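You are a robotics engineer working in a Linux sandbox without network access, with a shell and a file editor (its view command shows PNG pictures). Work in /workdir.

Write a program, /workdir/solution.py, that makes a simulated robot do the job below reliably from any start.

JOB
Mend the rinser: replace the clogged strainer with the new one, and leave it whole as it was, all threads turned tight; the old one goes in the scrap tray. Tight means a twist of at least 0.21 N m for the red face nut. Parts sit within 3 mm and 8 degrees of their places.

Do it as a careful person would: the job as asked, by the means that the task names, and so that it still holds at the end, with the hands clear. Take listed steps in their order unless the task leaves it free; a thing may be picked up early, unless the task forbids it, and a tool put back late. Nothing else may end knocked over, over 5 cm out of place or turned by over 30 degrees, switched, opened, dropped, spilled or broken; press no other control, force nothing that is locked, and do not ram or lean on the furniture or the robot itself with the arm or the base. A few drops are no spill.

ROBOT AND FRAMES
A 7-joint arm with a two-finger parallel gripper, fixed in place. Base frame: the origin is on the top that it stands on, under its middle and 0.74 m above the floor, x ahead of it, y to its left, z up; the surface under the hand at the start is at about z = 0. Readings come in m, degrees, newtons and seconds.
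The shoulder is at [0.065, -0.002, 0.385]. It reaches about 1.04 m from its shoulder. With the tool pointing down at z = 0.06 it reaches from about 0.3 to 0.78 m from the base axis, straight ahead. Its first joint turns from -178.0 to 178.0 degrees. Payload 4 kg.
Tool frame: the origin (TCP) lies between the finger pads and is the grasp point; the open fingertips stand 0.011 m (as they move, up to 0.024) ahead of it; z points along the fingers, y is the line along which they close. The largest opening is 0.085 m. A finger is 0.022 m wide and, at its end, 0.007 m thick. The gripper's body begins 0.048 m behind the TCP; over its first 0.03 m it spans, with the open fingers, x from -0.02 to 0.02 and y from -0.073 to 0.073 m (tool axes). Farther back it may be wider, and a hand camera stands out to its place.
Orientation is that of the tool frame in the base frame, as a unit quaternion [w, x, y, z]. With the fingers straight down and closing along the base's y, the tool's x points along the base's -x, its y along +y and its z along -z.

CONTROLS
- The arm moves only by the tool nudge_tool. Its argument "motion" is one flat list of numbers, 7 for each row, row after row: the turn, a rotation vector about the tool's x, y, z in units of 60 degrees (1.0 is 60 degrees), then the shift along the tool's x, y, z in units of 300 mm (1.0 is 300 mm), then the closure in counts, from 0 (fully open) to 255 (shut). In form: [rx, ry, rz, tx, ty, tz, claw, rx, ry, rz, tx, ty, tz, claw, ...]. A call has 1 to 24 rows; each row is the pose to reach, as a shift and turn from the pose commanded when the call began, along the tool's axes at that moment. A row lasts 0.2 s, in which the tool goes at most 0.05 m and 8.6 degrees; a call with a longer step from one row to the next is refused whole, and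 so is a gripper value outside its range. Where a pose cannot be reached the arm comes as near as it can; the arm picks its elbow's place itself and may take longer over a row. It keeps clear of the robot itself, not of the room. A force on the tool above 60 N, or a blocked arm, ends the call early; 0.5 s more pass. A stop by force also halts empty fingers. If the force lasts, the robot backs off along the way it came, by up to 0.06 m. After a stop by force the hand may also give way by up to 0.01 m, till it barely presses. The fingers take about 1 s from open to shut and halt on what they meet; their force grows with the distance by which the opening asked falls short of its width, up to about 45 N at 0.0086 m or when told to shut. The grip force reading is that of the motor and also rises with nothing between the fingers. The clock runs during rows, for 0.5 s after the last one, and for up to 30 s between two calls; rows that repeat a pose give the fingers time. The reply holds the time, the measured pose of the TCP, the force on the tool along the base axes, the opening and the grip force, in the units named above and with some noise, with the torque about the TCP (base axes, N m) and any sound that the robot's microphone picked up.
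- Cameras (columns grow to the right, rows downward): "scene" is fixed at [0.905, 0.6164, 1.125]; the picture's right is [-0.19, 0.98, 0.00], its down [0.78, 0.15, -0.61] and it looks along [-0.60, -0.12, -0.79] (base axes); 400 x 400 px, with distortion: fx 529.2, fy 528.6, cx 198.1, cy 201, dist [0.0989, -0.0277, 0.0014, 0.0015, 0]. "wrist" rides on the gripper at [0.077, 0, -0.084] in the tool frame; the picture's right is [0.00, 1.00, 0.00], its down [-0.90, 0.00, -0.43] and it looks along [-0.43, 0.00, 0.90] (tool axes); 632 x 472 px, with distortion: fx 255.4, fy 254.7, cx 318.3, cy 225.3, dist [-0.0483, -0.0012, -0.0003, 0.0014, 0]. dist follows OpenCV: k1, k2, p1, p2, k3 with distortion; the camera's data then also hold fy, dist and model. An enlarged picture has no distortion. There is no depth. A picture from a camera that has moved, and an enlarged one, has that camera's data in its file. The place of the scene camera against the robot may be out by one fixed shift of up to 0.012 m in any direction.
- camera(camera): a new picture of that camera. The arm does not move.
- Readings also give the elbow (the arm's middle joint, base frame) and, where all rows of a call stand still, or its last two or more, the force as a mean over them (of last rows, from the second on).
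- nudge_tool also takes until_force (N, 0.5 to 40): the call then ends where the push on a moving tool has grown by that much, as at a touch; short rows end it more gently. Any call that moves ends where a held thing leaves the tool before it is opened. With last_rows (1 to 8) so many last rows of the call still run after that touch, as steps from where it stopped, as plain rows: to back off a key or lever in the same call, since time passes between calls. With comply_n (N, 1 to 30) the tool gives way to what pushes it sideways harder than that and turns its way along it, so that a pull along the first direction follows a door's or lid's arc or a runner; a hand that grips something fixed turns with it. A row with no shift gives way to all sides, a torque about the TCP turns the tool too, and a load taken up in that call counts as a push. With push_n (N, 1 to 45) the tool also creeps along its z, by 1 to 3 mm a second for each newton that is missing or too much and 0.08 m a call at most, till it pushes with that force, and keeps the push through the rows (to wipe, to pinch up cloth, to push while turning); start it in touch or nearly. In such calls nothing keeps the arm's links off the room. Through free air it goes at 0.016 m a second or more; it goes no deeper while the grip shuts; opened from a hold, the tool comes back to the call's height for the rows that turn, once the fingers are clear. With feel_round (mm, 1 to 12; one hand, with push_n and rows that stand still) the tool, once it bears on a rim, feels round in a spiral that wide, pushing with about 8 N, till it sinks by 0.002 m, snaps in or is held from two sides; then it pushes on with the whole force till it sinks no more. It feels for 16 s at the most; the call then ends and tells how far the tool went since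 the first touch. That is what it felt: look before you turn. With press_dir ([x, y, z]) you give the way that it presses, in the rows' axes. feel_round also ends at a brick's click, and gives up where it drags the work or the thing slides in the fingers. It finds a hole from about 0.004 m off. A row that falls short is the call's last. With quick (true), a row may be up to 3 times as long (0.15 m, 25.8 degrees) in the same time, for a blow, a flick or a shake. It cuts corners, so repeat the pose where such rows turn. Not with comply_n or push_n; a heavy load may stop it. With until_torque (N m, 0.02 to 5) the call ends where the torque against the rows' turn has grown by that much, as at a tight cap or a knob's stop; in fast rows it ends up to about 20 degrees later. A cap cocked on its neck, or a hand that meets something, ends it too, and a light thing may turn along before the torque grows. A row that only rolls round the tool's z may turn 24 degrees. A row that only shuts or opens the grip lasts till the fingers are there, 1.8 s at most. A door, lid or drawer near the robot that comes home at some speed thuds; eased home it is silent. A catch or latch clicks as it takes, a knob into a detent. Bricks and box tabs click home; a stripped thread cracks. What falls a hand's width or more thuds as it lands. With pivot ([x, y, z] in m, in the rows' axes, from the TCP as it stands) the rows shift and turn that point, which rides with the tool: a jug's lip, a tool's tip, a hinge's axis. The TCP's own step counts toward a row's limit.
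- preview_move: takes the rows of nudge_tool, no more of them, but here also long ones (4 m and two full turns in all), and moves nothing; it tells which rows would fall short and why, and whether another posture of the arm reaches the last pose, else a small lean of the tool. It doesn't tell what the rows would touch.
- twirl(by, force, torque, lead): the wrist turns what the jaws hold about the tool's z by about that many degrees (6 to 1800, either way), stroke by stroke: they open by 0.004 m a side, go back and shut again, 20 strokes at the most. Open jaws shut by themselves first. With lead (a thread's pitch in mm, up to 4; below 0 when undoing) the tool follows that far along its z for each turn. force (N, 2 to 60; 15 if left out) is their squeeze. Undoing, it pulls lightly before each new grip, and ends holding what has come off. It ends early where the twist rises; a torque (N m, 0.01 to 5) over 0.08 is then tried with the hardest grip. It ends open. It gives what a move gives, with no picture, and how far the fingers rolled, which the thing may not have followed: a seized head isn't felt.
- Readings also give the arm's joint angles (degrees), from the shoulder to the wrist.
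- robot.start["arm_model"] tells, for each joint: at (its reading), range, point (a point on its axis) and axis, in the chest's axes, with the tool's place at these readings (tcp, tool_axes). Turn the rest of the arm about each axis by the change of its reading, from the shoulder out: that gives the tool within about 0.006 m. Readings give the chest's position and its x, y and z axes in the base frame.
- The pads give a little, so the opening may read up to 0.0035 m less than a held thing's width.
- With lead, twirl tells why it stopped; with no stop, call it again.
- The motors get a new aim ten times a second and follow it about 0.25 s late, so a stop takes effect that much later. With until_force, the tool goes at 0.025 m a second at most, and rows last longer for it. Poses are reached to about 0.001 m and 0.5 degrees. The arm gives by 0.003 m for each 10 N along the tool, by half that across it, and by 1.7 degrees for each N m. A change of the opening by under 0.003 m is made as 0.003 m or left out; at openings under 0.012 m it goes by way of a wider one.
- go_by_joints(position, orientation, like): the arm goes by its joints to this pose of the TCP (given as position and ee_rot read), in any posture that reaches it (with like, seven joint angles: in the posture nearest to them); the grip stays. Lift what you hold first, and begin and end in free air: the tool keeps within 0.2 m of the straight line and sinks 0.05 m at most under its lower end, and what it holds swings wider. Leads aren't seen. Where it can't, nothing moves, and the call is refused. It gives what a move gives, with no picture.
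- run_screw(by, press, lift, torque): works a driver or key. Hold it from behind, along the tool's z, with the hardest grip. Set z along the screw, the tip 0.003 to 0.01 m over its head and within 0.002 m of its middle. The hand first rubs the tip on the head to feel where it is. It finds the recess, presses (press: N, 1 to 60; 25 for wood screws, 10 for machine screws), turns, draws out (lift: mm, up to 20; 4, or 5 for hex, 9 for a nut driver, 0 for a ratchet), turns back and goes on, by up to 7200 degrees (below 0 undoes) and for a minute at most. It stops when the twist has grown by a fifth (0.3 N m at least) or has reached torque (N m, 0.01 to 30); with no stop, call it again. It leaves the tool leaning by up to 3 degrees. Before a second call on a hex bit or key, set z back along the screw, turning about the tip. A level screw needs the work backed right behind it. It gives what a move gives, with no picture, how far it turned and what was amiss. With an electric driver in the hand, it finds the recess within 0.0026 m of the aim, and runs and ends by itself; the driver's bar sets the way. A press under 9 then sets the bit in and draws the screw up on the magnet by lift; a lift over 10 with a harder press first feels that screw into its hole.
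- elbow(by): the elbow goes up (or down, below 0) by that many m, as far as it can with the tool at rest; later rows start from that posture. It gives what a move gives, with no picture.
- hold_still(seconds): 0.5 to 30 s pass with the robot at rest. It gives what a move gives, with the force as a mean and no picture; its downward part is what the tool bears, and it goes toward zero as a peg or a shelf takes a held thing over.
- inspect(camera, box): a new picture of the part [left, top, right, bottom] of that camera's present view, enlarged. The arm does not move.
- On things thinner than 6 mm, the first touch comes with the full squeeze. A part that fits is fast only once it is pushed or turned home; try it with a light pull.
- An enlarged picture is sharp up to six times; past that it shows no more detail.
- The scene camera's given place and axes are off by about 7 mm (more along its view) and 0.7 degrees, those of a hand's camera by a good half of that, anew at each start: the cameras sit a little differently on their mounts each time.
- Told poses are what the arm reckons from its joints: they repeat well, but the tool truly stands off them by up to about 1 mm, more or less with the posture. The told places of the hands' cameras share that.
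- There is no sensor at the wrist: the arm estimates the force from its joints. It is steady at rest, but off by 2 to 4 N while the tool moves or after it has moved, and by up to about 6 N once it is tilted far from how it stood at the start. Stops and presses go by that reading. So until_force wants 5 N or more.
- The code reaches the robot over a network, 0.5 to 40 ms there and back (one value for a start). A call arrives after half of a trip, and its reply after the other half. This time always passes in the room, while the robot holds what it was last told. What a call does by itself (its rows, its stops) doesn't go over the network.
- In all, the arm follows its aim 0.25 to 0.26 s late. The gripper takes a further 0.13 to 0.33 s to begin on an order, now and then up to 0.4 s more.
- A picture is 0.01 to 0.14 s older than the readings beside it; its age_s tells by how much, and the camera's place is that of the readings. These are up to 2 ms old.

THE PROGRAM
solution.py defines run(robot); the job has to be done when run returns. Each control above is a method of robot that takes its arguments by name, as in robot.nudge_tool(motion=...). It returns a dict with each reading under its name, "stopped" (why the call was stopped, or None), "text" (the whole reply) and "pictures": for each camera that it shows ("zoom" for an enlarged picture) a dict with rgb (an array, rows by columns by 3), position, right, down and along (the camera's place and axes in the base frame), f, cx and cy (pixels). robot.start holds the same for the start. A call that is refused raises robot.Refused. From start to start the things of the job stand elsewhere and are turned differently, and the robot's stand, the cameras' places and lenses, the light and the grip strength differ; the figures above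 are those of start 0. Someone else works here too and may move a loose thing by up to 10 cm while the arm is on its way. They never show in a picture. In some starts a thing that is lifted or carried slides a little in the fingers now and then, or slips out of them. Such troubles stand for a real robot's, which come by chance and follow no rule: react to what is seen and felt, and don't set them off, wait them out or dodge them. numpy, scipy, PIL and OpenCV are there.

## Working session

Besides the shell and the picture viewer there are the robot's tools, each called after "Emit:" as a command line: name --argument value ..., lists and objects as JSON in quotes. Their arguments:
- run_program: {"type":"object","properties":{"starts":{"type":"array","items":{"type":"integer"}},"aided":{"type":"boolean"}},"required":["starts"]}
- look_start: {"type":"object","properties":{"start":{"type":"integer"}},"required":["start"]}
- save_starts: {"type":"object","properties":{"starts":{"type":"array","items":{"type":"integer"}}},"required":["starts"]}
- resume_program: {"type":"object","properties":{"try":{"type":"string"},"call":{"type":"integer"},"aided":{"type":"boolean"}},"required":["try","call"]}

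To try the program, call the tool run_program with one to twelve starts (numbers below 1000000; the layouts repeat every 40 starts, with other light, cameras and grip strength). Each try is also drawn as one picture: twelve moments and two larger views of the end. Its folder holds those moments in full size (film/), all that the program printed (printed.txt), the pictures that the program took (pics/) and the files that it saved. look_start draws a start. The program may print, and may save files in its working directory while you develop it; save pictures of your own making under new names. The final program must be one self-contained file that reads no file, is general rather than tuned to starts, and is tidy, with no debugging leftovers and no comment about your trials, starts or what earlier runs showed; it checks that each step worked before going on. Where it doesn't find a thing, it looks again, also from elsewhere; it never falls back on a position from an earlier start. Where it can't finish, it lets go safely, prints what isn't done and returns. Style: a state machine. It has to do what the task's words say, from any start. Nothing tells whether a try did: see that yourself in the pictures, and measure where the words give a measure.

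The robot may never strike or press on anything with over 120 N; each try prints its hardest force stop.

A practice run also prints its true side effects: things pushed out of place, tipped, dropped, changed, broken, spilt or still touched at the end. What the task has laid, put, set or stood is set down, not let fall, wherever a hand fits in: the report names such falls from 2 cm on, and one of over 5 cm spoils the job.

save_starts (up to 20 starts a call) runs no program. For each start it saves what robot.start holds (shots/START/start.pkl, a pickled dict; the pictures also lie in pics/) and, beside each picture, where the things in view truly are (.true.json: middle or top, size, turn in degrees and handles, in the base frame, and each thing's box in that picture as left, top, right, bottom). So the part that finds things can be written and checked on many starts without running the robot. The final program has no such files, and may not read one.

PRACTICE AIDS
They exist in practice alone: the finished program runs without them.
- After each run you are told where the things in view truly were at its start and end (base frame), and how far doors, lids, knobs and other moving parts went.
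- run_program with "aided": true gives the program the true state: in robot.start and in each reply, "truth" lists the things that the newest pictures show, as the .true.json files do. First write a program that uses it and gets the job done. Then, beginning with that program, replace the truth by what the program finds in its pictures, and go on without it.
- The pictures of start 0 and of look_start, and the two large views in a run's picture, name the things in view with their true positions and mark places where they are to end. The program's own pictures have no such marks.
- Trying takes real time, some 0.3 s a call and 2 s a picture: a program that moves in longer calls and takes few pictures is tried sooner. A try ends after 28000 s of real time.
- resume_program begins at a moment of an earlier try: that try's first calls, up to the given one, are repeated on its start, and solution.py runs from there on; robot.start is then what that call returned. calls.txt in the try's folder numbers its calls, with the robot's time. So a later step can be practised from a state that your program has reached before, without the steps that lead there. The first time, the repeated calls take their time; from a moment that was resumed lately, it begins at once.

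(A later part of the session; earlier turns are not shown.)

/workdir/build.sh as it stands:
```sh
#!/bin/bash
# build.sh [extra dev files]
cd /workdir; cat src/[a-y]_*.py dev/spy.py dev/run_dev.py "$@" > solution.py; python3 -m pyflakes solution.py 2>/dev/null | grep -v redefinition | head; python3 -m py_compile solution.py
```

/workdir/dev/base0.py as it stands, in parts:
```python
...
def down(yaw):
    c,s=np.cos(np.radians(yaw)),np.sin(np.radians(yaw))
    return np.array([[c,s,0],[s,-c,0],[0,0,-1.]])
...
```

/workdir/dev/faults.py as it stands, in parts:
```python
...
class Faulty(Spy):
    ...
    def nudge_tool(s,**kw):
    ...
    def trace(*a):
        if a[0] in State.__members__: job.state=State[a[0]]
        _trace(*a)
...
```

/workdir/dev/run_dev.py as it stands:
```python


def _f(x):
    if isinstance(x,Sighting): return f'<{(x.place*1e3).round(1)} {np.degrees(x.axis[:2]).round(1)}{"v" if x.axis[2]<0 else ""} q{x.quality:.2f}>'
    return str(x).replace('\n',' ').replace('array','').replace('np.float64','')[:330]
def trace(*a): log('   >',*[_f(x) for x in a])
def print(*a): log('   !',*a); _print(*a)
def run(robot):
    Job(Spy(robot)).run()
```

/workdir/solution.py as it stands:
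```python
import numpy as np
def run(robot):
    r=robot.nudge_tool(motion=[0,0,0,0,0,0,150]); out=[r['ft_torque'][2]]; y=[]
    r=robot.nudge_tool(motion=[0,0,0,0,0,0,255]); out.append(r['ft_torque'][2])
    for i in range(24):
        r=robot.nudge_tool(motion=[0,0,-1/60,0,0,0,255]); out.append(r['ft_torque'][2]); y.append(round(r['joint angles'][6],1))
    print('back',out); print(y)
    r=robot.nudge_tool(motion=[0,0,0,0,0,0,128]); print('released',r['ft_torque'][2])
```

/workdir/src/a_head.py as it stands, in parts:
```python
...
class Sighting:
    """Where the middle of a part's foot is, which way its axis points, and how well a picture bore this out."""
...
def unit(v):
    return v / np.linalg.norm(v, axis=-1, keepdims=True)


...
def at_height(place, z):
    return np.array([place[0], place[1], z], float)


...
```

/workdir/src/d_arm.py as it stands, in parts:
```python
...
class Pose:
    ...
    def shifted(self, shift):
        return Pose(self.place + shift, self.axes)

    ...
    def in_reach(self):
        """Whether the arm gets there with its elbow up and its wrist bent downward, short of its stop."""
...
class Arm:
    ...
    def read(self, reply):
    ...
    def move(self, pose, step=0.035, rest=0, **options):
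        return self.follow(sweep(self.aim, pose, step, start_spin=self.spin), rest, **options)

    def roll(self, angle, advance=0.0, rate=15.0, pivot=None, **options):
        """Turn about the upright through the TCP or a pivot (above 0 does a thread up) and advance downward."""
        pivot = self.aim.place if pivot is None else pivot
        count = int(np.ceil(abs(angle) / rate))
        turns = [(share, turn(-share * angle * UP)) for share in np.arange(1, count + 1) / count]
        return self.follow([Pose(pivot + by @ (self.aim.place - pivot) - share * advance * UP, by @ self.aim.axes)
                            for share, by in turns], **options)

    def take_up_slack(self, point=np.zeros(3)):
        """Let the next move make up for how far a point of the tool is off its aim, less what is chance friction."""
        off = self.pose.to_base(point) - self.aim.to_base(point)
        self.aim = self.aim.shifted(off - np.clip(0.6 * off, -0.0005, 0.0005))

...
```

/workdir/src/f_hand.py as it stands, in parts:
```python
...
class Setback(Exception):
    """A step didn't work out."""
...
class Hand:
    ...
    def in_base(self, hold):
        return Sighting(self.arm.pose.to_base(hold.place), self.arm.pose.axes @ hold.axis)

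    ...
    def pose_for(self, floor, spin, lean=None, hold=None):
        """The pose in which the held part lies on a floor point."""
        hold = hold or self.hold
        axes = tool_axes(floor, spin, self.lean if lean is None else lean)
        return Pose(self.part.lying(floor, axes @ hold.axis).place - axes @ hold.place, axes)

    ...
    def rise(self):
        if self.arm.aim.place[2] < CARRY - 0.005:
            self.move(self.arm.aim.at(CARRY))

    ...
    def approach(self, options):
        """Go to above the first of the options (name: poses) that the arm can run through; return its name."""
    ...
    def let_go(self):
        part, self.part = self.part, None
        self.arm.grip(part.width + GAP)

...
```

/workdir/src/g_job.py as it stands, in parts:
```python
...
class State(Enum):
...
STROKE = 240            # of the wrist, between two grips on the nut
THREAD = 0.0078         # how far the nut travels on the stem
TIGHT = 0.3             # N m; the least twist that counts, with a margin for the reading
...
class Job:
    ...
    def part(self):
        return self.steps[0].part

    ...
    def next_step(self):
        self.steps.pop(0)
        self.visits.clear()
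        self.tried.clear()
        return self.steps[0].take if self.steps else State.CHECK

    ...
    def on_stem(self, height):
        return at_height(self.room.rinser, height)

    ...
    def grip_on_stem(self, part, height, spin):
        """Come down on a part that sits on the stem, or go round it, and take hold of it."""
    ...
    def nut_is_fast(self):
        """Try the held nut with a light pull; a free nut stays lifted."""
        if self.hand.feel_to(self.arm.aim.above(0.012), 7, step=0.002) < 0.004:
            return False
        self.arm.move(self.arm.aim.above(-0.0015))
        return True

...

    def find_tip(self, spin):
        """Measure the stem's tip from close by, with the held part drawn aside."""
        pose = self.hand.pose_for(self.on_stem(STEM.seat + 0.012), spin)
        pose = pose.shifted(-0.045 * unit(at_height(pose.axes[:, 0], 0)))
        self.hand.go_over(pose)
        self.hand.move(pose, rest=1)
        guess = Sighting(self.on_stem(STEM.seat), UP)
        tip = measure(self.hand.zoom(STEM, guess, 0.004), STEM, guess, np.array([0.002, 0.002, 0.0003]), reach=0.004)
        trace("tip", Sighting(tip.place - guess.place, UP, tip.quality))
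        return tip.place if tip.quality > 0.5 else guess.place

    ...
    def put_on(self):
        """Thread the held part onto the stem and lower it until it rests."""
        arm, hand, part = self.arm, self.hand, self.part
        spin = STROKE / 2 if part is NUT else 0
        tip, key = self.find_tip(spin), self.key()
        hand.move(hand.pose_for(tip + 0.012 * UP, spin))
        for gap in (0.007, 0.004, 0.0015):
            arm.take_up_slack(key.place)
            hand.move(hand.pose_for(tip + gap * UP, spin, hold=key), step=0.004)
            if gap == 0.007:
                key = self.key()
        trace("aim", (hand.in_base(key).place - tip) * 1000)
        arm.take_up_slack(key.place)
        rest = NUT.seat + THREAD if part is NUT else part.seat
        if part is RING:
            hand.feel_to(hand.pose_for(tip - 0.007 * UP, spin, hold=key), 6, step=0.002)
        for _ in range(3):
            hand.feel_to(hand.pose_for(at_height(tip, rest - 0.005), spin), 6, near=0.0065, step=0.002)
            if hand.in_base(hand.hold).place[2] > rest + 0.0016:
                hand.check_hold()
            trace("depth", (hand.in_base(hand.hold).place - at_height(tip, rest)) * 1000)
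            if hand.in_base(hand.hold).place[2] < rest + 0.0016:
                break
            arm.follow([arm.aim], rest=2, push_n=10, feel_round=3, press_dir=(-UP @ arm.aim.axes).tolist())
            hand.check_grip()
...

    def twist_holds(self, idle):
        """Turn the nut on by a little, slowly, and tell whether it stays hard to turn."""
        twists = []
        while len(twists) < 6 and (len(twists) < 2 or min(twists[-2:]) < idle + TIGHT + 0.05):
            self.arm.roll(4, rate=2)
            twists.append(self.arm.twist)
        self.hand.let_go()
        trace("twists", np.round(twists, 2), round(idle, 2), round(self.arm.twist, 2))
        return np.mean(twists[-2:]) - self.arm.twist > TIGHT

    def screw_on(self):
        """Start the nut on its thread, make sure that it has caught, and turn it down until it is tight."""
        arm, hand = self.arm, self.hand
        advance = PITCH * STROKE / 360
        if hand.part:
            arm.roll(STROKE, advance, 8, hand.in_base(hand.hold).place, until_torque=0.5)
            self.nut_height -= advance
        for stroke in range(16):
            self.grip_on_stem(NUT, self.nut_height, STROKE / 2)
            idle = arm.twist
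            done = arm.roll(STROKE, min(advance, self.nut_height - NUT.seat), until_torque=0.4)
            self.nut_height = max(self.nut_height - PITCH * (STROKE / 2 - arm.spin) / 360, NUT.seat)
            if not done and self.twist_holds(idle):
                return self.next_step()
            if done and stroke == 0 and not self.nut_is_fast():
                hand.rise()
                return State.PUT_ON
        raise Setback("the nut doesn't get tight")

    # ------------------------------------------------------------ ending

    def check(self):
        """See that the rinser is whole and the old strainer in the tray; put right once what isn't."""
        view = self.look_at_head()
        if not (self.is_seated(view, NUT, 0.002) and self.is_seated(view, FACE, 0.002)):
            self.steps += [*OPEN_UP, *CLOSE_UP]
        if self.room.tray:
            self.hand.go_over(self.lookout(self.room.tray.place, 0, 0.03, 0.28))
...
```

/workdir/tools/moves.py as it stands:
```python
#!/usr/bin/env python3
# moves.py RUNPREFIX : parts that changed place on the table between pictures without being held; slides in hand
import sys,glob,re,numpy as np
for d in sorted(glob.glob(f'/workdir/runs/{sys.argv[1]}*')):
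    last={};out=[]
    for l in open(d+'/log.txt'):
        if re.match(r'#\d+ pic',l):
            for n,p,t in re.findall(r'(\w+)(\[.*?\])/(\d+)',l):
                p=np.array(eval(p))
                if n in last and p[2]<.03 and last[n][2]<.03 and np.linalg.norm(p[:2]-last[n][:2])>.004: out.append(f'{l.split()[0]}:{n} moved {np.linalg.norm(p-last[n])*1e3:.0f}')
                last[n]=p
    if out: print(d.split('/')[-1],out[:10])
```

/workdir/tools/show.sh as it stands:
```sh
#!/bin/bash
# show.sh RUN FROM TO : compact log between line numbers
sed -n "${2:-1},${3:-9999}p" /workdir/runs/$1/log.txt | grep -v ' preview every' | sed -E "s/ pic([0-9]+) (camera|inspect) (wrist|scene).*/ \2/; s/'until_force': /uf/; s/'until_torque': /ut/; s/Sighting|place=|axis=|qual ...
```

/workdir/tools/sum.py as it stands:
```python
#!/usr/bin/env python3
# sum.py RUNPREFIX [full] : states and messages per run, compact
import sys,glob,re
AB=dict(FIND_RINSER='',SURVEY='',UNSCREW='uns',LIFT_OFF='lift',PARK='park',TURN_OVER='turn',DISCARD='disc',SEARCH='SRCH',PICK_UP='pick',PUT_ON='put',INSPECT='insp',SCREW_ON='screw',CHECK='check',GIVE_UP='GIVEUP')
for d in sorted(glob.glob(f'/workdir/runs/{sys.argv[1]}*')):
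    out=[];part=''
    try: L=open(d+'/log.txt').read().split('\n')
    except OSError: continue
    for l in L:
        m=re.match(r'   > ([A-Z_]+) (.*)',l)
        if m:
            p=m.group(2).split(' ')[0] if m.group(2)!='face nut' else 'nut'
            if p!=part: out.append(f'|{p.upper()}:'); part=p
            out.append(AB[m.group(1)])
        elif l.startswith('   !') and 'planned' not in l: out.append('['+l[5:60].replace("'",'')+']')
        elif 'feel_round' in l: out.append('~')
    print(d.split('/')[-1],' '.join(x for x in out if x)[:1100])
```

Emit:
resume_program --try "024_start19" --call 260 --aided true

```text
start 19: the program ran to its end; ended at 439 s after 27 calls; force stops 0; side effects: none; picture: runs/028_start19/film.png
truly, at the start (base frame, m): new strainer middle [0.405, 0.122, 0.007], turned -27.0 degrees; blue bumper ring middle [0.34, 0.4, 0.116], turned -90.0 degrees; white spray face middle [0.34, 0.4, 0.129], turned -90.0 degrees; red face nut middle [0.34, 0.4, 0.144], turned -90.0 degrees; scrap tray top [0.33, 0.68, 0.004], turned -90.0 degrees
truly, at the end (base frame, m): blue bumper ring middle [0.34, 0.401, 0.116], turned -91.0 degrees; white spray face middle [0.34, 0.4, 0.129], turned -90.0 degrees; red face nut middle [0.34, 0.4, 0.144], turned 156.0 degrees; clogged strainer middle [0.327, 0.68, 0.011], turned -120.0 degrees; scrap tray top [0.33, 0.68, 0.004], turned -90.0 degrees; leaflet middle [0.513, 0.447, 0.133], turned -96.0 degrees; scrap tray middle [0.33, 0.68, 0.013], turned -90.0 degrees
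back [-0.06, 0.06, -0.14, -0.28, -0.32, -0.42, -0.38, -0.34, -0.37, -0.41, -0.35, -0.34, -0.29, -0.35, -0.12, -0.07, -0.05, -0.16, -0.18, -0.2, -0.04, -0.22, -0.23, -0.14, -0.07, -0.14]
[74.7, 75.3, 76.2, 76.9, 77.8, 78.6, 79.5, 80.1, 81.0, 81.7, 82.6, 83.3, 84.1, 85.1, 85.7, 86.7, 87.3, 88.3, 89.1, 89.8, 90.7, 91.4, 92.2, 93.0]
released 0.05
```

```bash
cd /workdir && python3 - <<'E'
p='src/g_job.py'; s=open(p).read()
a=s.index('    def find_tip(self, spin):'); b=s.index('        guess = Sighting(self.on_stem(STEM.seat), UP)\n        tip = measure')
s=s[:a]+'''    def go_beside_tip(self, spins, rest):
        """Bring the held part beside the stem's tip, at the first of the spins from which it can be put on."""
        ways = {}
        for spin in spins:
            over, seated = (self.hand.pose_for(self.on_stem(z), spin) for z in (STEM.seat + 0.012, rest))
            way = [over.shifted(-0.045 * unit(at_height(over.axes[:, 0], 0))), over, seated]
            if all(pose.in_reach() for pose in way):
                ways[spin] = way
        spin = self.hand.approach(ways)
        self.hand.move(ways[spin][0], rest=1)
        return spin

    def find_tip(self):
'''+s[b:]
s=s.replace('''        spin = STROKE / 2 if part is NUT else 0
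        tip, key = self.find_tip(spin), self.key()
''','''        rest = NUT.seat + THREAD if part is NUT else part.seat
        spin = self.go_beside_tip(range(STROKE // 2, 0, -30) if part is NUT else sorted(SPINS, key=abs), rest)
        tip, key = self.find_tip(), self.key()
''')
s=s.replace('''        arm.take_up_slack(key.place)
        rest = NUT.seat + THREAD if part is NUT else part.seat
''','''        arm.take_up_slack(key.place)
''')
a=s.index('    def twist_holds(self, idle):'); b=s.index('    # ------------------------------------------------------------ ending')
s=s[:a]+'''    def turn_down(self, **options):
        """One stroke of the wrist that follows the thread down. False if a rising twist stopped it."""
        start = self.arm.spin
        angle = start + STROKE / 2
        done = self.arm.roll(angle, min(PITCH * angle / 360, self.nut_height - NUT.seat), **options)
        self.nut_height = max(self.nut_height - PITCH * (start - self.arm.spin) / 360, NUT.seat)
        return done

    def nut_resists(self):
        """Turn the nut on by a little and let go; the twist that this took is what then drops from the reading."""
        self.grip_on_stem(NUT, self.nut_height, STROKE / 2)
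        self.arm.roll(16, rate=2)
        twist = self.arm.twist
        self.hand.let_go()
        trace("twist", round(twist, 2), round(twist - self.arm.twist, 2), round(self.nut_height, 4))
        return twist - self.arm.twist > TIGHT

    def screw_on(self):
        """Start the nut on its thread, make sure that it has caught, and turn it down until it twice proves tight."""
        hand = self.hand
        if hand.part:
            self.turn_down(rate=8, pivot=hand.in_base(hand.hold).place, until_torque=0.5)
        for stroke in range(16):
            self.grip_on_stem(NUT, self.nut_height, STROKE / 2)
            if not self.turn_down(until_torque=0.4) or self.nut_height == NUT.seat:
                if self.nut_resists() and self.nut_resists():
                    return self.next_step()
            elif stroke == 0 and not self.nut_is_fast():
                hand.rise()
                return State.PUT_ON
        raise Setback("the nut doesn't get tight")

'''+s[b:]
open(p,'w').write(s)
p='src/d_arm.py'; s=open(p).read()
s=s.replace("count = int(np.ceil(abs(angle) / rate))","count = max(int(np.ceil(abs(angle) / rate)), 1)")
open(p,'w').write(s)
E
./build.sh
```

```text
(no output)
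```

Emit:
run_program --starts '[26,6,13,45,46,53,86,93,29,30,31,32]' --aided true

```text
start 26: the program ran to its end; ended at 476 s after 280 calls; force stops 0; side effects: none; picture: runs/029_start26/film.png
truly, at the start (base frame, m): new strainer middle [0.382, 0.635, 0.007], turned 113.0 degrees; blue bumper ring middle [0.254, 0.665, 0.116], turned 45.0 degrees; white spray face middle [0.254, 0.665, 0.129], turned 45.0 degrees; red face nut middle [0.254, 0.665, 0.144], turned 45.0 degrees; scrap tray top [0.064, 0.46, 0.004], turned 45.0 degrees; brass thumb nut middle [-0.194, 0.238, 0.009], turned 45.0 degrees; brass thumb nut middle [-0.244, 0.279, 0.009], turned 45.0 degrees; brass thumb nut middle [-0.144, 0.196, 0.009], turned 45.0 degrees; scrap tray middle [0.064, 0.46, 0.013], turned 45.0 degrees
truly, at the end (base frame, m): blue bumper ring middle [0.254, 0.665, 0.115], turned 45.0 degrees; white spray face middle [0.254, 0.665, 0.129], turned 53.0 degrees; red face nut middle [0.254, 0.665, 0.144], turned 46.0 degrees; clogged strainer middle [0.066, 0.458, 0.011], turned 76.0 degrees; scrap tray top [0.064, 0.46, 0.004], turned 45.0 degrees; scrap tray middle [0.064, 0.46, 0.013], turned 45.0 degrees; brass thumb nut middle [-0.144, 0.196, 0.009], turned 45.0 degrees; brass thumb nut middle [-0.194, 0.238, 0.009], turned 45.0 degrees; brass thumb nut middle [-0.244, 0.279, 0.009], turned 45.0 degrees
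the rinser is mended

start 6: the program ran to its end; ended at 434 s after 272 calls; force stops 0; side effects: none; picture: runs/029_start6/film.png
truly, at the start (base frame, m): new strainer middle [0.703, 0.231, 0.007], turned 1.0 degrees; blue bumper ring middle [0.55, 0.34, 0.116], turned 0.0 degrees; white spray face middle [0.55, 0.34, 0.129], turned 0.0 degrees; red face nut middle [0.55, 0.34, 0.144], turned 0.0 degrees; scrap tray top [0.27, 0.33, 0.004], turned 0.0 degrees; scrap tray middle [0.27, 0.33, 0.013], turned 0.0 degrees
truly, at the end (base frame, m): blue bumper ring middle [0.551, 0.341, 0.115], turned 1.0 degrees; white spray face middle [0.55, 0.34, 0.129], turned 1.0 degrees; red face nut middle [0.55, 0.34, 0.144], turned -64.0 degrees; clogged strainer middle [0.269, 0.327, 0.011], turned 12.0 degrees; scrap tray top [0.27, 0.33, 0.004], turned 0.0 degrees; scrap tray middle [0.27, 0.33, 0.013], turned 0.0 degrees; leaflet middle [0.424, 0.539, 0.133], turned -3.0 degrees; brass thumb nut middle [-0.063, 0.29, 0.009], turned 0.0 degrees; brass thumb nut middle [-0.069, 0.355, 0.009], turned 0.0 degrees; brass thumb nut middle [-0.075, 0.42, 0.009], turned 0.0 degrees
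the rinser is mended

start 13: the program ran to its end; ended at 442 s after 275 calls; force stops 0; side effects: none; picture: runs/029_start13/film.png
truly, at the start (base frame, m): new strainer middle [0.785, 0.317, 0.007], turned 72.0 degrees; blue bumper ring middle [0.55, 0.29, 0.116], turned 0.0 degrees; white spray face middle [0.55, 0.29, 0.129], turned 0.0 degrees; red face nut middle [0.55, 0.29, 0.144], turned 0.0 degrees; scrap tray top [0.27, 0.28, 0.004], turned 0.0 degrees; scrap tray middle [0.27, 0.28, 0.013], turned 0.0 degrees; leaflet middle [0.542, 0.478, 0.133], turned -2.0 degrees
truly, at the end (base frame, m): blue bumper ring middle [0.551, 0.29, 0.115], turned -1.0 degrees; white spray face middle [0.55, 0.29, 0.129], turned -1.0 degrees; red face nut middle [0.55, 0.29, 0.144], turned -58.0 degrees; clogged strainer middle [0.268, 0.279, 0.011], turned 22.0 degrees; scrap tray top [0.27, 0.28, 0.004], turned 0.0 degrees; scrap tray middle [0.27, 0.28, 0.013], turned 0.0 degrees; leaflet middle [0.542, 0.478, 0.133], turned -2.0 degrees; brass thumb nut middle [-0.063, 0.24, 0.009], turned 0.0 degrees; brass thumb nut middle [-0.069, 0.305, 0.009], turned 0.0 degrees
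the rinser is mended

start 45: the program ran to its end; ended at 436 s after 272 calls; force stops 0; side effects: none; picture: runs/029_start45/film.png
truly, at the start (base frame, m): new strainer middle [0.183, 0.705, 0.007], turned 158.0 degrees; blue bumper ring middle [0.219, 0.629, 0.116], turned 45.0 degrees; white spray face middle [0.219, 0.629, 0.129], turned 45.0 degrees; red face nut middle [0.219, 0.629, 0.144], turned 45.0 degrees; scrap tray top [0.028, 0.424, 0.004], turned 45.0 degrees
truly, at the end (base frame, m): blue bumper ring middle [0.219, 0.629, 0.115], turned 44.0 degrees; white spray face middle [0.219, 0.63, 0.129], turned 44.0 degrees; red face nut middle [0.219, 0.629, 0.144], turned 79.0 degrees; clogged strainer middle [0.028, 0.424, 0.011], turned 79.0 degrees; scrap tray top [0.028, 0.424, 0.004], turned 45.0 degrees; scrap tray middle [0.028, 0.424, 0.013], turned 45.0 degrees; brass thumb nut middle [-0.179, 0.161, 0.009], turned 45.0 degrees; brass thumb nut middle [-0.229, 0.202, 0.009], turned 45.0 degrees; brass thumb nut middle [-0.279, 0.244, 0.009], turned 45.0 degrees; leaflet middle [0.077, 0.797, 0.133], turned 47.0 degrees
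the rinser is mended

start 46: the program ran to its end; ended at 482 s after 311 calls; force stops 0; side effects: none; picture: runs/029_start46/film.png
truly, at the start (base frame, m): new strainer middle [0.703, 0.231, 0.007], turned 1.0 degrees; blue bumper ring middle [0.55, 0.34, 0.116], turned 0.0 degrees; white spray face middle [0.55, 0.34, 0.129], turned 0.0 degrees; red face nut middle [0.55, 0.34, 0.144], turned 0.0 degrees; scrap tray top [0.27, 0.33, 0.004], turned 0.0 degrees; leaflet middle [0.424, 0.539, 0.133], turned -3.0 degrees; scrap tray middle [0.27, 0.33, 0.013], turned 0.0 degrees
truly, at the end (base frame, m): blue bumper ring middle [0.55, 0.34, 0.115], turned 1.0 degrees; white spray face middle [0.55, 0.34, 0.129], turned 1.0 degrees; red face nut middle [0.55, 0.34, 0.144], turned -74.0 degrees; clogged strainer middle [0.269, 0.331, 0.011], turned 6.0 degrees; scrap tray top [0.27, 0.33, 0.004], turned 0.0 degrees; scrap tray middle [0.27, 0.33, 0.013], turned 0.0 degrees; leaflet middle [0.424, 0.539, 0.133], turned -3.0 degrees; brass thumb nut middle [-0.063, 0.29, 0.009], turned 0.0 degrees; brass thumb nut middle [-0.069, 0.355, 0.009], turned 0.0 degrees; brass thumb nut middle [-0.075, 0.42, 0.009], turned 0.0 degrees
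the rinser is mended

start 53: the program ran to its end; ended at 437 s after 275 calls; force stops 0; side effects: none; picture: runs/029_start53/film.png
truly, at the start (base frame, m): new strainer middle [0.785, 0.317, 0.007], turned 72.0 degrees; blue bumper ring middle [0.55, 0.29, 0.116], turned 0.0 degrees; white spray face middle [0.55, 0.29, 0.129], turned 0.0 degrees; red face nut middle [0.55, 0.29, 0.144], turned 0.0 degrees; scrap tray top [0.27, 0.28, 0.004], turned 0.0 degrees; scrap tray middle [0.27, 0.28, 0.013], turned 0.0 degrees; leaflet middle [0.542, 0.478, 0.133], turned -2.0 degrees
truly, at the end (base frame, m): blue bumper ring middle [0.552, 0.291, 0.115], turned -1.0 degrees; white spray face middle [0.551, 0.29, 0.129], turned -2.0 degrees; red face nut middle [0.55, 0.29, 0.144], turned -57.0 degrees; clogged strainer middle [0.268, 0.279, 0.011], turned 23.0 degrees; scrap tray top [0.27, 0.28, 0.004], turned 0.0 degrees; scrap tray middle [0.27, 0.28, 0.013], turned 0.0 degrees; leaflet middle [0.542, 0.478, 0.133], turned -2.0 degrees; brass thumb nut middle [-0.063, 0.24, 0.009], turned 0.0 degrees; brass thumb nut middle [-0.069, 0.305, 0.009], turned 0.0 degrees
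the rinser is mended

start 86: the program ran to its end; ended at 439 s after 272 calls; force stops 0; side effects: none; picture: runs/029_start86/film.png
truly, at the start (base frame, m): new strainer middle [0.703, 0.231, 0.007], turned 1.0 degrees; blue bumper ring middle [0.55, 0.34, 0.116], turned 0.0 degrees; white spray face middle [0.55, 0.34, 0.129], turned 0.0 degrees; red face nut middle [0.55, 0.34, 0.144], turned 0.0 degrees; scrap tray top [0.27, 0.33, 0.004], turned 0.0 degrees; leaflet middle [0.424, 0.539, 0.133], turned -3.0 degrees; scrap tray middle [0.27, 0.33, 0.013], turned 0.0 degrees
truly, at the end (base frame, m): blue bumper ring middle [0.552, 0.341, 0.115], turned 1.0 degrees; white spray face middle [0.551, 0.34, 0.129], turned 1.0 degrees; red face nut middle [0.55, 0.34, 0.144], turned 154.0 degrees; clogged strainer middle [0.27, 0.329, 0.011], turned 23.0 degrees; scrap tray top [0.27, 0.33, 0.004], turned 0.0 degrees; scrap tray middle [0.27, 0.33, 0.013], turned 0.0 degrees; leaflet middle [0.424, 0.539, 0.133], turned -3.0 degrees; brass thumb nut middle [-0.063, 0.29, 0.009], turned 0.0 degrees; brass thumb nut middle [-0.069, 0.355, 0.009], turned 0.0 degrees; brass thumb nut middle [-0.075, 0.42, 0.009], turned 0.0 degrees
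the rinser is mended

start 93: the program ran to its end; ended at 443 s after 275 calls; force stops 0; side effects: none; picture: runs/029_start93/film.png
truly, at the start (base frame, m): new strainer middle [0.785, 0.317, 0.007], turned 72.0 degrees; blue bumper ring middle [0.55, 0.29, 0.116], turned 0.0 degrees; white spray face middle [0.55, 0.29, 0.129], turned 0.0 degrees; red face nut middle [0.55, 0.29, 0.144], turned 0.0 degrees; scrap tray top [0.27, 0.28, 0.004], turned 0.0 degrees; leaflet middle [0.542, 0.478, 0.133], turned -2.0 degrees; scrap tray middle [0.27, 0.28, 0.013], turned 0.0 degrees
truly, at the end (base frame, m): blue bumper ring middle [0.551, 0.29, 0.115], turned -3.0 degrees; white spray face middle [0.55, 0.29, 0.129], turned -1.0 degrees; red face nut middle [0.55, 0.29, 0.144], turned 33.0 degrees; clogged strainer middle [0.268, 0.278, 0.011], turned 22.0 degrees; scrap tray top [0.27, 0.28, 0.004], turned 0.0 degrees; scrap tray middle [0.27, 0.28, 0.013], turned 0.0 degrees; leaflet middle [0.542, 0.478, 0.133], turned -2.0 degrees; brass thumb nut middle [-0.063, 0.24, 0.009], turned 0.0 degrees; brass thumb nut middle [-0.069, 0.305, 0.009], turned 0.0 degrees
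the rinser is mended

start 29: the program ran to its end; ended at 459 s after 283 calls; force stops 0; side effects: none; picture: runs/029_start29/film.png
truly, at the start (base frame, m): new strainer middle [0.319, 0.522, 0.007], turned 163.0 degrees; blue bumper ring middle [0.254, 0.594, 0.116], turned 45.0 degrees; white spray face middle [0.254, 0.594, 0.129], turned 45.0 degrees; red face nut middle [0.254, 0.594, 0.144], turned 45.0 degrees; scrap tray top [0.064, 0.389, 0.004], turned 45.0 degrees; scrap tray middle [0.064, 0.389, 0.013], turned 45.0 degrees; brass thumb nut middle [-0.244, 0.209, 0.009], turned 45.0 degrees; brass thumb nut middle [-0.194, 0.167, 0.009], turned 45.0 degrees
truly, at the end (base frame, m): blue bumper ring middle [0.254, 0.595, 0.115], turned 45.0 degrees; white spray face middle [0.254, 0.595, 0.129], turned 45.0 degrees; red face nut middle [0.254, 0.594, 0.144], turned 78.0 degrees; clogged strainer middle [0.064, 0.388, 0.011], turned 78.0 degrees; scrap tray top [0.064, 0.389, 0.004], turned 45.0 degrees; scrap tray middle [0.064, 0.389, 0.013], turned 45.0 degrees; brass thumb nut middle [-0.194, 0.167, 0.009], turned 45.0 degrees; brass thumb nut middle [-0.244, 0.209, 0.009], turned 45.0 degrees
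the rinser is mended

start 30: the program ran to its end; ended at 444 s after 274 calls; force stops 0; side effects: none; picture: runs/029_start30/film.png
truly, at the start (base frame, m): new strainer middle [0.517, -0.16, 0.007], turned 44.0 degrees; blue bumper ring middle [0.523, 0.042, 0.116], turned -135.0 degrees; white spray face middle [0.523, 0.042, 0.129], turned -135.0 degrees; red face nut middle [0.523, 0.042, 0.144], turned -135.0 degrees; scrap tray top [0.714, 0.247, 0.004], turned -135.0 degrees
truly, at the end (base frame, m): blue bumper ring middle [0.524, 0.043, 0.115], turned -140.0 degrees; white spray face middle [0.523, 0.043, 0.129], turned -137.0 degrees; red face nut middle [0.523, 0.042, 0.144], turned 98.0 degrees; clogged strainer middle [0.715, 0.246, 0.011], turned -145.0 degrees; scrap tray top [0.714, 0.247, 0.004], turned -135.0 degrees; scrap tray middle [0.714, 0.247, 0.013], turned -135.0 degrees; leaflet middle [0.757, -0.017, 0.133], turned -137.0 degrees
the rinser is mended

start 31: the program ran to its end; ended at 444 s after 274 calls; force stops 0; side effects: none; picture: runs/029_start31/film.png
truly, at the start (base frame, m): new strainer middle [0.329, 0.794, 0.007], turned -78.0 degrees; blue bumper ring middle [0.219, 0.629, 0.116], turned 45.0 degrees; white spray face middle [0.219, 0.629, 0.129], turned 45.0 degrees; red face nut middle [0.219, 0.629, 0.144], turned 45.0 degrees; scrap tray top [0.028, 0.424, 0.004], turned 45.0 degrees; scrap tray middle [0.028, 0.424, 0.013], turned 45.0 degrees; leaflet middle [0.022, 0.727, 0.133], turned 49.0 degrees
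truly, at the end (base frame, m): blue bumper ring middle [0.219, 0.631, 0.115], turned 44.0 degrees; white spray face middle [0.219, 0.63, 0.129], turned 44.0 degrees; red face nut middle [0.219, 0.629, 0.144], turned -12.0 degrees; clogged strainer middle [0.027, 0.424, 0.011], turned 79.0 degrees; scrap tray top [0.028, 0.424, 0.004], turned 45.0 degrees; scrap tray middle [0.028, 0.424, 0.013], turned 45.0 degrees; leaflet middle [0.022, 0.727, 0.133], turned 49.0 degrees; brass thumb nut middle [-0.179, 0.16, 0.009], turned 45.0 degrees; brass thumb nut middle [-0.229, 0.202, 0.009], turned 45.0 degrees; brass thumb nut middle [-0.279, 0.244, 0.009], turned 45.0 degrees
the rinser is mended

start 32: the program ran to its end; ended at 552 s after 367 calls; force stops 0; side effects: none; picture: runs/029_start32/film.png
truly, at the start (base frame, m): new strainer middle [0.617, 0.205, 0.007], turned -176.0 degrees; blue bumper ring middle [0.55, 0.34, 0.116], turned 0.0 degrees; white spray face middle [0.55, 0.34, 0.129], turned 0.0 degrees; red face nut middle [0.55, 0.34, 0.144], turned 0.0 degrees; scrap tray top [0.27, 0.33, 0.004], turned 0.0 degrees; scrap tray middle [0.27, 0.33, 0.013], turned 0.0 degrees; leaflet middle [0.635, 0.542, 0.133], turned -8.0 degrees
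truly, at the end (base frame, m): blue bumper ring middle [0.551, 0.341, 0.115], turned 1.0 degrees; white spray face middle [0.551, 0.34, 0.129], turned 1.0 degrees; red face nut middle [0.55, 0.34, 0.144], turned 20.0 degrees; clogged strainer middle [0.268, 0.329, 0.011], turned 22.0 degrees; scrap tray top [0.27, 0.33, 0.004], turned 0.0 degrees; scrap tray middle [0.27, 0.33, 0.013], turned 0.0 degrees; brass thumb nut middle [-0.063, 0.29, 0.009], turned 0.0 degrees; brass thumb nut middle [-0.069, 0.355, 0.009], turned 0.0 degrees; brass thumb nut middle [-0.075, 0.42, 0.009], turned 0.0 degrees
screw_on: the nut doesn't get tight
the rinser is mended
```

```bash
cd /workdir; for r in runs/029*; do echo -n "$(basename $r) gf=$(grep -o 'gf=[0-9]*' $r/log.txt | cut -c4- | sort -n | tail -1): "; grep -h '> twist' $r/log.txt | awk '{printf "%s/%s@%s ", $3,$4,substr($5,4)}'; echo; done; python3 tools/sum.py 029 | grep '~\|SRCH'| cut -c1-250; python3 tools/moves.py 029
```

```text
029_start13 gf=45: 0.38/0.42@358 0.49/0.36@358 
029_start26 gf=43: 0.47/0.46@358 0.56/0.58@358 
029_start29 gf=40: 0.48/0.29@358 0.72/0.48@357 0.8/0.56@357 
029_start30 gf=46: 0.47/0.53@358 0.34/0.49@358 
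029_start31 gf=42: 0.58/0.49@359 0.49/0.32@359 
029_start32 gf=36: 0.25/0.25@358 0.31/0.3@357 0.19/0.27@357 0.27/0.27@357 0.34/0.26@356 0.19/0.22@356 0.39/0.37@356 0.26/0.26@356 0.08/0.13@356 0.36/0.36@356 0.28/0.3@356 
029_start45 gf=38: 0.54/0.52@358 0.52/0.51@358 
029_start46 gf=46: 0.21/0.19@358 0.41/0.25@358 0.34/0.41@358 0.3/0.17@358 0.55/0.45@358 0.42/0.43@358 
029_start53 gf=38: 0.62/0.5@358 0.55/0.4@358 
029_start6 gf=41: 0.1/0.32@358 0.25/0.32@358 
029_start86 gf=38: 0.4/0.34@356 0.39/0.38@356 
029_start93 gf=44: 0.47/0.52@358 0.36/0.47@358 
029_start26 |NUT: uns park turn |BUMPER: lift park turn |CLOGGED: lift disc |NEW: pick put insp |BUMPER: pick put ~ insp |SPRAY: insp |NUT: pick put screw |: check [the rinser is mended]
029_start45 ['#119:tub moved 60', '#125:tub moved 60']
```

```bash
cd /workdir && n=$(grep -n '> twist' runs/029_start32/log.txt | head -1 | cut -d: -f1); bash tools/show.sh 029_start32 $((n-8)) $((n+40)) 150 | grep -v 'nudge1 .*op=0.037\|nudge[0-9]* t=.* sp=120' | sed -E 's/F=\[[^]]*\]//; s/STOP in row ([0-9]+).*/STOP\1/'; grep -n 'tub' runs/029_start45/log.txt | cut -c1-250 | sed -n '1,2p'
```

```text
#254 nudge1 t=418.4 [0.5499 0.34 0.1634] sp=121  Tz=0.0 op=0.0268 j3=-48 
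#255 nudge16 {ut0.4} t=419.5 [0.5496 0.3405 0.1633] sp=99 ln=[0.3 0.6]  Tz=-0.45 op=0.0272 j3=-34 STOP3
#256 nudge1 t=420.6 [0.5501 0.3402 0.163 ] sp=101 ln=[0.2 0.7]  Tz=-0.07 op=0.0384 j3=-34 
#257 nudge2 t=421.5 [0.5503 0.3399 0.1638] sp=121 ln=[0. 0.6]  Tz=0.03 op=0.0384 j3=-38 
#258 nudge1 t=422.2 [0.5499 0.3398 0.1633] sp=121  Tz=-0.02 op=0.0384 j3=-38 
#259 nudge1 t=423.6 [0.55 0.3399 0.1635] sp=121  Tz=0.16 op=0.0276 j3=-38 
#260 nudge8 t=425.7 [0.5498 0.34 0.1634] sp=106  Tz=0.25 op=0.0276 j3=-35 
#261 nudge1 t=427.0 [0.5498 0.34 0.1634] sp=105  Tz=0.0 op=0.0423 j3=-34 
 > twist 0.25 0.25 0.1358
#262 nudge1 t=428.1 [0.5498 0.34 0.1633] sp=105  Tz=0.0 op=0.0384 j3=-34 
#263 nudge2 t=429.0 [0.5502 0.3395 0.1637] sp=121  Tz=0.0 op=0.0384 j3=-38 
#264 nudge1 t=429.8 [0.5501 0.3398 0.1637] sp=121  Tz=-0.01 op=0.0384 j3=-38 
#265 nudge1 t=431.1 [0.5501 0.3398 0.1638] sp=121  Tz=0.0 op=0.0276 j3=-38 
#266 nudge16 {ut0.4} t=432.3 [0.5501 0.3398 0.1633] sp=90  Tz=-0.15 op=0.0276 j3=-19 STOP3
#267 nudge1 t=433.4 [0.5501 0.3398 0.1633] sp=91  Tz=-0.03 op=0.0384 j3=-19 
#268 nudge2 t=434.4 [0.5501 0.3398 0.164 ] sp=121  Tz=-0.08 op=0.0384 j3=-40 
#269 nudge1 t=435.1 [0.5499 0.3398 0.1635] sp=121  Tz=-0.04 op=0.0384 j3=-40 
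#270 nudge1 t=436.4 [0.55 0.3399 0.1637] sp=121  Tz=0.15 op=0.0276 j3=-40 
#271 nudge8 t=438.5 [0.5501 0.3398 0.1636] sp=105  Tz=0.31 op=0.0281 j3=-36 
#272 nudge1 t=439.6 [0.5502 0.3398 0.1635] sp=105  Tz=0.01 op=0.0416 j3=-36 
 > twist 0.31 0.3 0.1357
#274 nudge2 t=441.8 [0.5501 0.3397 0.1628] sp=121  Tz=-0.01 op=0.0376 j3=-40 
#276 nudge1 t=443.8 [0.5502 0.3401 0.1641] sp=121  Tz=0.0 op=0.0276 j3=-40 
#277 nudge16 {ut0.4} t=444.6 [0.5503 0.34 0.1637] sp=117  Tz=-0.3 op=0.0276 j3=-37 STOP2
#282 nudge8 t=450.6 [0.55 0.34 0.1635] sp=105  Tz=0.19 op=0.0281 j3=-34 
#283 nudge1 t=451.7 [0.55 0.3399 0.1635] sp=105  Tz=-0.08 op=0.0416 j3=-34 
 > twist 0.19 0.27 0.1357
#288 nudge16 {ut0.4} t=456.6 [0.5495 0.3401 0.1637] sp=119  Tz=-0.22 op=0.0276 j3=-37 STOP2
#289 nudge1 t=457.9 [0.5494 0.3401 0.1636] sp=119  Tz=-0.05 op=0.0384 j3=-37 
#290 nudge1 t=458.7 [0.5496 0.3401 0.1637] sp=121  Tz=-0.03 op=0.0384 j3=-37 
#291 nudge1 t=459.4 [0.5504 0.3396 0.1634] sp=121  Tz=-0.05 op=0.0384 j3=-37 
#292 nudge1 t=460.7 [0.5503 0.3398 0.1645] sp=121  Tz=0.01 op=0.0276 j3=-37 
#293 nudge8 t=462.8 [0.5506 0.3395 0.1641] sp=105  Tz=0.27 op=0.0281 j3=-33 
#294 nudge1 t=464.1 [0.5501 0.34 0.1637] sp=105  Tz=0.0 op=0.0416 j3=-33 
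 > twist 0.27 0.27 0.1357
#296 nudge2 t=466.2 [0.5506 0.3399 0.1639] sp=121  Tz=0.11 op=0.0376 j3=-37 
130:#117 pic18 camera wrist new[0.183,0.705,0.007]/0 bum[0.285,0.517,0.011]/0 spr[0.285,0.517,0.025]/0 fac[0.188,0.504,0.009]/0 clo[0.032,0.426,0.181]/0 tub[-0.163,0.085,0.011]/0
132:#119 pic19 inspect wrist new[0.183,0.705,0.007]/0 bum[0.285,0.517,0.011]/0 spr[0.285,0.517,0.025]/0 fac[0.188,0.504,0.009]/0 clo[0.026,0.424,0.051]/0 tub[-0.163,0.085,0.011]/0 tub[-0.205,0.042,0.011]/0
```

```bash
cd /workdir && cat > solution.py <<'E'
import numpy as np
def run(robot):
    def go(rz=0,tz=0,claw=255,n=1,tx=0):
        return robot.nudge_tool(motion=[v for i in range(1,n+1) for v in (0,0,rz*i/n/60,tx*i/n/.3,0,tz*i/n/.3,claw)])
    def test(name):
        r=go(); out=[r['ft_torque'][2]]
        for i in range(15): r=go(4,n=2); out.append(r['ft_torque'][2])
        g=r['grasp_force']; r=go(claw=128); z=r['ft_torque'][2]
        print(name,r['position'][2],g,np.round(np.array(out)-z,2).tolist())
        go(-60,claw=128,n=5)
    test('as is')
    go(tz=.0025,claw=128); test('deeper')
    go(tz=-.006,claw=128); test('shallower')
    go(tz=.0035,claw=128); test('as is')
    r=robot.twirl(by=60,force=40,torque=.5); print(r['text'][-400:])
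E
```

```text
(no output)
```

Emit:
resume_program --try "029_start32" --call 261 --aided true

```text
start 32: the program ran to its end; ended at 522 s after 76 calls; force stops 0; side effects: none; picture: runs/030_start32/film.png
truly, at the start (base frame, m): new strainer middle [0.617, 0.205, 0.007], turned -176.0 degrees; blue bumper ring middle [0.55, 0.34, 0.116], turned 0.0 degrees; white spray face middle [0.55, 0.34, 0.129], turned 0.0 degrees; red face nut middle [0.55, 0.34, 0.144], turned 0.0 degrees; scrap tray top [0.27, 0.33, 0.004], turned 0.0 degrees; scrap tray middle [0.27, 0.33, 0.013], turned 0.0 degrees; leaflet middle [0.635, 0.542, 0.133], turned -8.0 degrees
truly, at the end (base frame, m): blue bumper ring middle [0.551, 0.341, 0.115], turned 1.0 degrees; white spray face middle [0.551, 0.34, 0.129], turned 1.0 degrees; red face nut middle [0.55, 0.34, 0.144], turned 16.0 degrees; clogged strainer middle [0.268, 0.329, 0.011], turned 22.0 degrees; scrap tray top [0.27, 0.33, 0.004], turned 0.0 degrees; leaflet middle [0.635, 0.542, 0.133], turned -8.0 degrees; scrap tray middle [0.27, 0.33, 0.013], turned 0.0 degrees
as is 0.1631 34.8 [-0.07, 0.12, 0.31, 0.54, 0.4, 0.27, 0.35, 0.17, 0.32, 0.11, 0.13, 0.38, 0.42, 0.37, 0.27, 0.25]
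deeper 0.1607 35.1 [-0.07, 0.13, 0.01, 0.29, 0.1, 0.36, 0.35, 0.24, 0.26, 0.06, -0.01, 0.35, 0.46, 0.39, 0.29, 0.18]
shallower 0.1666 34.2 [-0.17, 0.3, 0.22, 0.11, 0.19, 0.38, 0.16, 0.41, 0.4, 0.21, 0.24, 0.26, 0.41, 0.37, 0.33, 0.43]
as is 0.1633 34.9 [0.09, 0.48, 0.3, 0.25, 0.39, 0.57, 0.29, 0.45, 0.32, 0.41, 0.3, 0.05, 0.45, 0.62, 0.53, 0.35]
6, 0.1627]
ee_rot: [-0.001, 0.773, 0.634, 0.0]
wrist_force: [-1.1, -0.9, -1.0]
mean force: [-1.08, -0.85, -1.24]
ft_torque: [0.06, -0.2, -0.07]
opening: 0.0416
grasp_force: 0.1
joint angles: [25.9, 53.8, -17.8, 70.1, 16.7, 58.6, 33.2]
elbow: [0.3669, 0.1428, 0.635]
chest position: [0.0001, -0.0, 0.3849]
chest axes: [[1.0, 0.0, 0.0], [0.0, 1.0, 0.0], [0.0, 0.0, 1.0]]
fingers rolled: 60.0
strokes: 2
```

```bash
cd /workdir && python3 - <<'E'
p='src/g_job.py'; s=open(p).read()
a=s.index('    def nut_resists(self):'); b=s.index('    def screw_on(self):')
s=s[:a]+'''    def prove_tight(self):
        """Turn the nut on slowly and let go; tell whether two readings showed the twist that is asked for."""
        arm = self.arm
        self.grip_on_stem(NUT, self.nut_height, STROKE / 2)
        idle, twists = arm.twist, []
        while len(twists) < 14 and sum(twist > idle + 1.5 * TIGHT for twist in twists) < 2:
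            arm.roll(5, rate=2.5)
            twists.append(arm.twist)
        self.hand.let_go()
        trace("twist", np.round(np.array(twists) - arm.twist, 2), round(self.nut_height, 4))
        return sorted(twists)[-2] - arm.twist > TIGHT

'''+s[b:]
s=s.replace("if self.nut_resists() and self.nut_resists():","if self.prove_tight():")
s=s.replace("and turn it down until it twice proves tight.","and turn it down until it is tight.")
open(p,'w').write(s)
E
./build.sh; grep -l 'slipped' runs/*/printed.txt | head -20
```

```text
runs/019_start6/printed.txt
runs/023_start11/printed.txt
runs/023_start12/printed.txt
runs/023_start13/printed.txt
runs/023_start15/printed.txt
runs/023_start16/printed.txt
runs/023_start3/printed.txt
```

```bash
cd /workdir && cat > tools/holds.py <<'E'
#!/usr/bin/env python3
import sys,glob,re,numpy as np,collections
D=collections.defaultdict(list)
for pre in sys.argv[1:]:
  for d in sorted(glob.glob(f'/workdir/runs/{pre}*')):
    for l in open(d+'/log.txt'):
        m=re.match(r'   > [A-Z_]+ (.*)',l)
        if m: part=m.group(1)
        m=re.match(r'   > hold <\[(.*?)\] .* q(.*)>',l)
        if m: D[part].append((d.split('/')[-1],[*map(float,m.group(1).split()),float(m.group(2))]))
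for k,v in D.items():
    a=np.array([x for _,x in v]); med=np.median(a,0)
    print(k,len(a),med,'odd:',sorted({(n,tuple(x)) for n,x in v if abs(x[2]-med[2])>2.2 or abs(x[0]-med[0])>2.5 or x[3]<.6})[:8])
E
python3 tools/holds.py 024 029 | cut -c1-600; grep -n 'slipped\|STOP.*left' runs/019_start6/log.txt runs/023_start13/log.txt | cut -c1-220
```

```text
face nut 73 [-0.1   0.   27.7   0.78] odd: []
bumper ring 80 [-0.5 -0.1 24.8  0.8] odd: [('024_start20', (-3.6, -0.1, 37.2, 0.58)), ('024_start20', (-1.4, 0.1, 33.5, 0.82)), ('024_start21', (-2.5, -0.3, 29.1, 0.55)), ('024_start21', (-2.0, -0.4, 28.5, 0.8)), ('024_start21', (0.5, -0.1, 31.1, 0.66)), ('024_start25', (1.0, 0.4, 20.7, 0.61)), ('024_start28', (-2.1, -0.5, 30.3, 0.47)), ('024_start28', (-2.0, -0.6, 30.0, 0.48))]
clogged strainer 24 [-0.15  0.   26.7   0.75] odd: [('029_start30', (-0.8, -0.4, 23.9, 0.72))]
new strainer 51 [-0.4   0.   27.    0.78] odd: [('024_start21', (-4.9, -0.3, 29.1, 0.83)), ('024_start21', (-4.7, -0.3, 29.1, 0.92)), ('024_start26', (2.4, -0.0, 27.7, 0.64)), ('024_start26', (2.5, 0.0, 27.1, 0.82)), ('024_start28', (-4.9, -0.1, 28.0, 0.79)), ('024_start28', (-4.7, -0.1, 28.7, 0.83)), ('029_start13', (-5.5, 0.2, 24.2, 0.78)), ('029_start13', (-5.2, 0.2, 24.1, 0.81))]
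runs/019_start6/log.txt:92:   ! the face nut slipped out; looking for it
runs/019_start6/log.txt:474:#453 nudge13  t=386.2 [0.4285 0.2388 0.2001] sp=15 ln=[ 20.6 -19.2] F=[-0.4, -2.7, -1.7] Tz=-0.2 op=0.0 gf=25 j3=-92 j7=113 STOP in row 11: the held thing left the tool; the commanded pose is 
runs/019_start6/log.txt:475:   ! the face nut slipped out; looking for it
runs/023_start13/log.txt:115:   ! the bumper ring slipped out; looking for it
runs/023_start13/log.txt:201:#170 nudge5  t=278.2 [0.7805 0.3161 0.1987] sp=0 ln=[  7.9 -18.2] F=[1.3, -0.7, 0.4] Tz=0.03 op=0.0 gf=33 j3=-14 j7=-6 STOP in row 5: the held thing left the tool; the commanded pose is now t
runs/023_start13/log.txt:202:   ! the new strainer slipped out; looking for it
runs/023_start13/log.txt:283:   ! the bumper ring slipped out; looking for it
```

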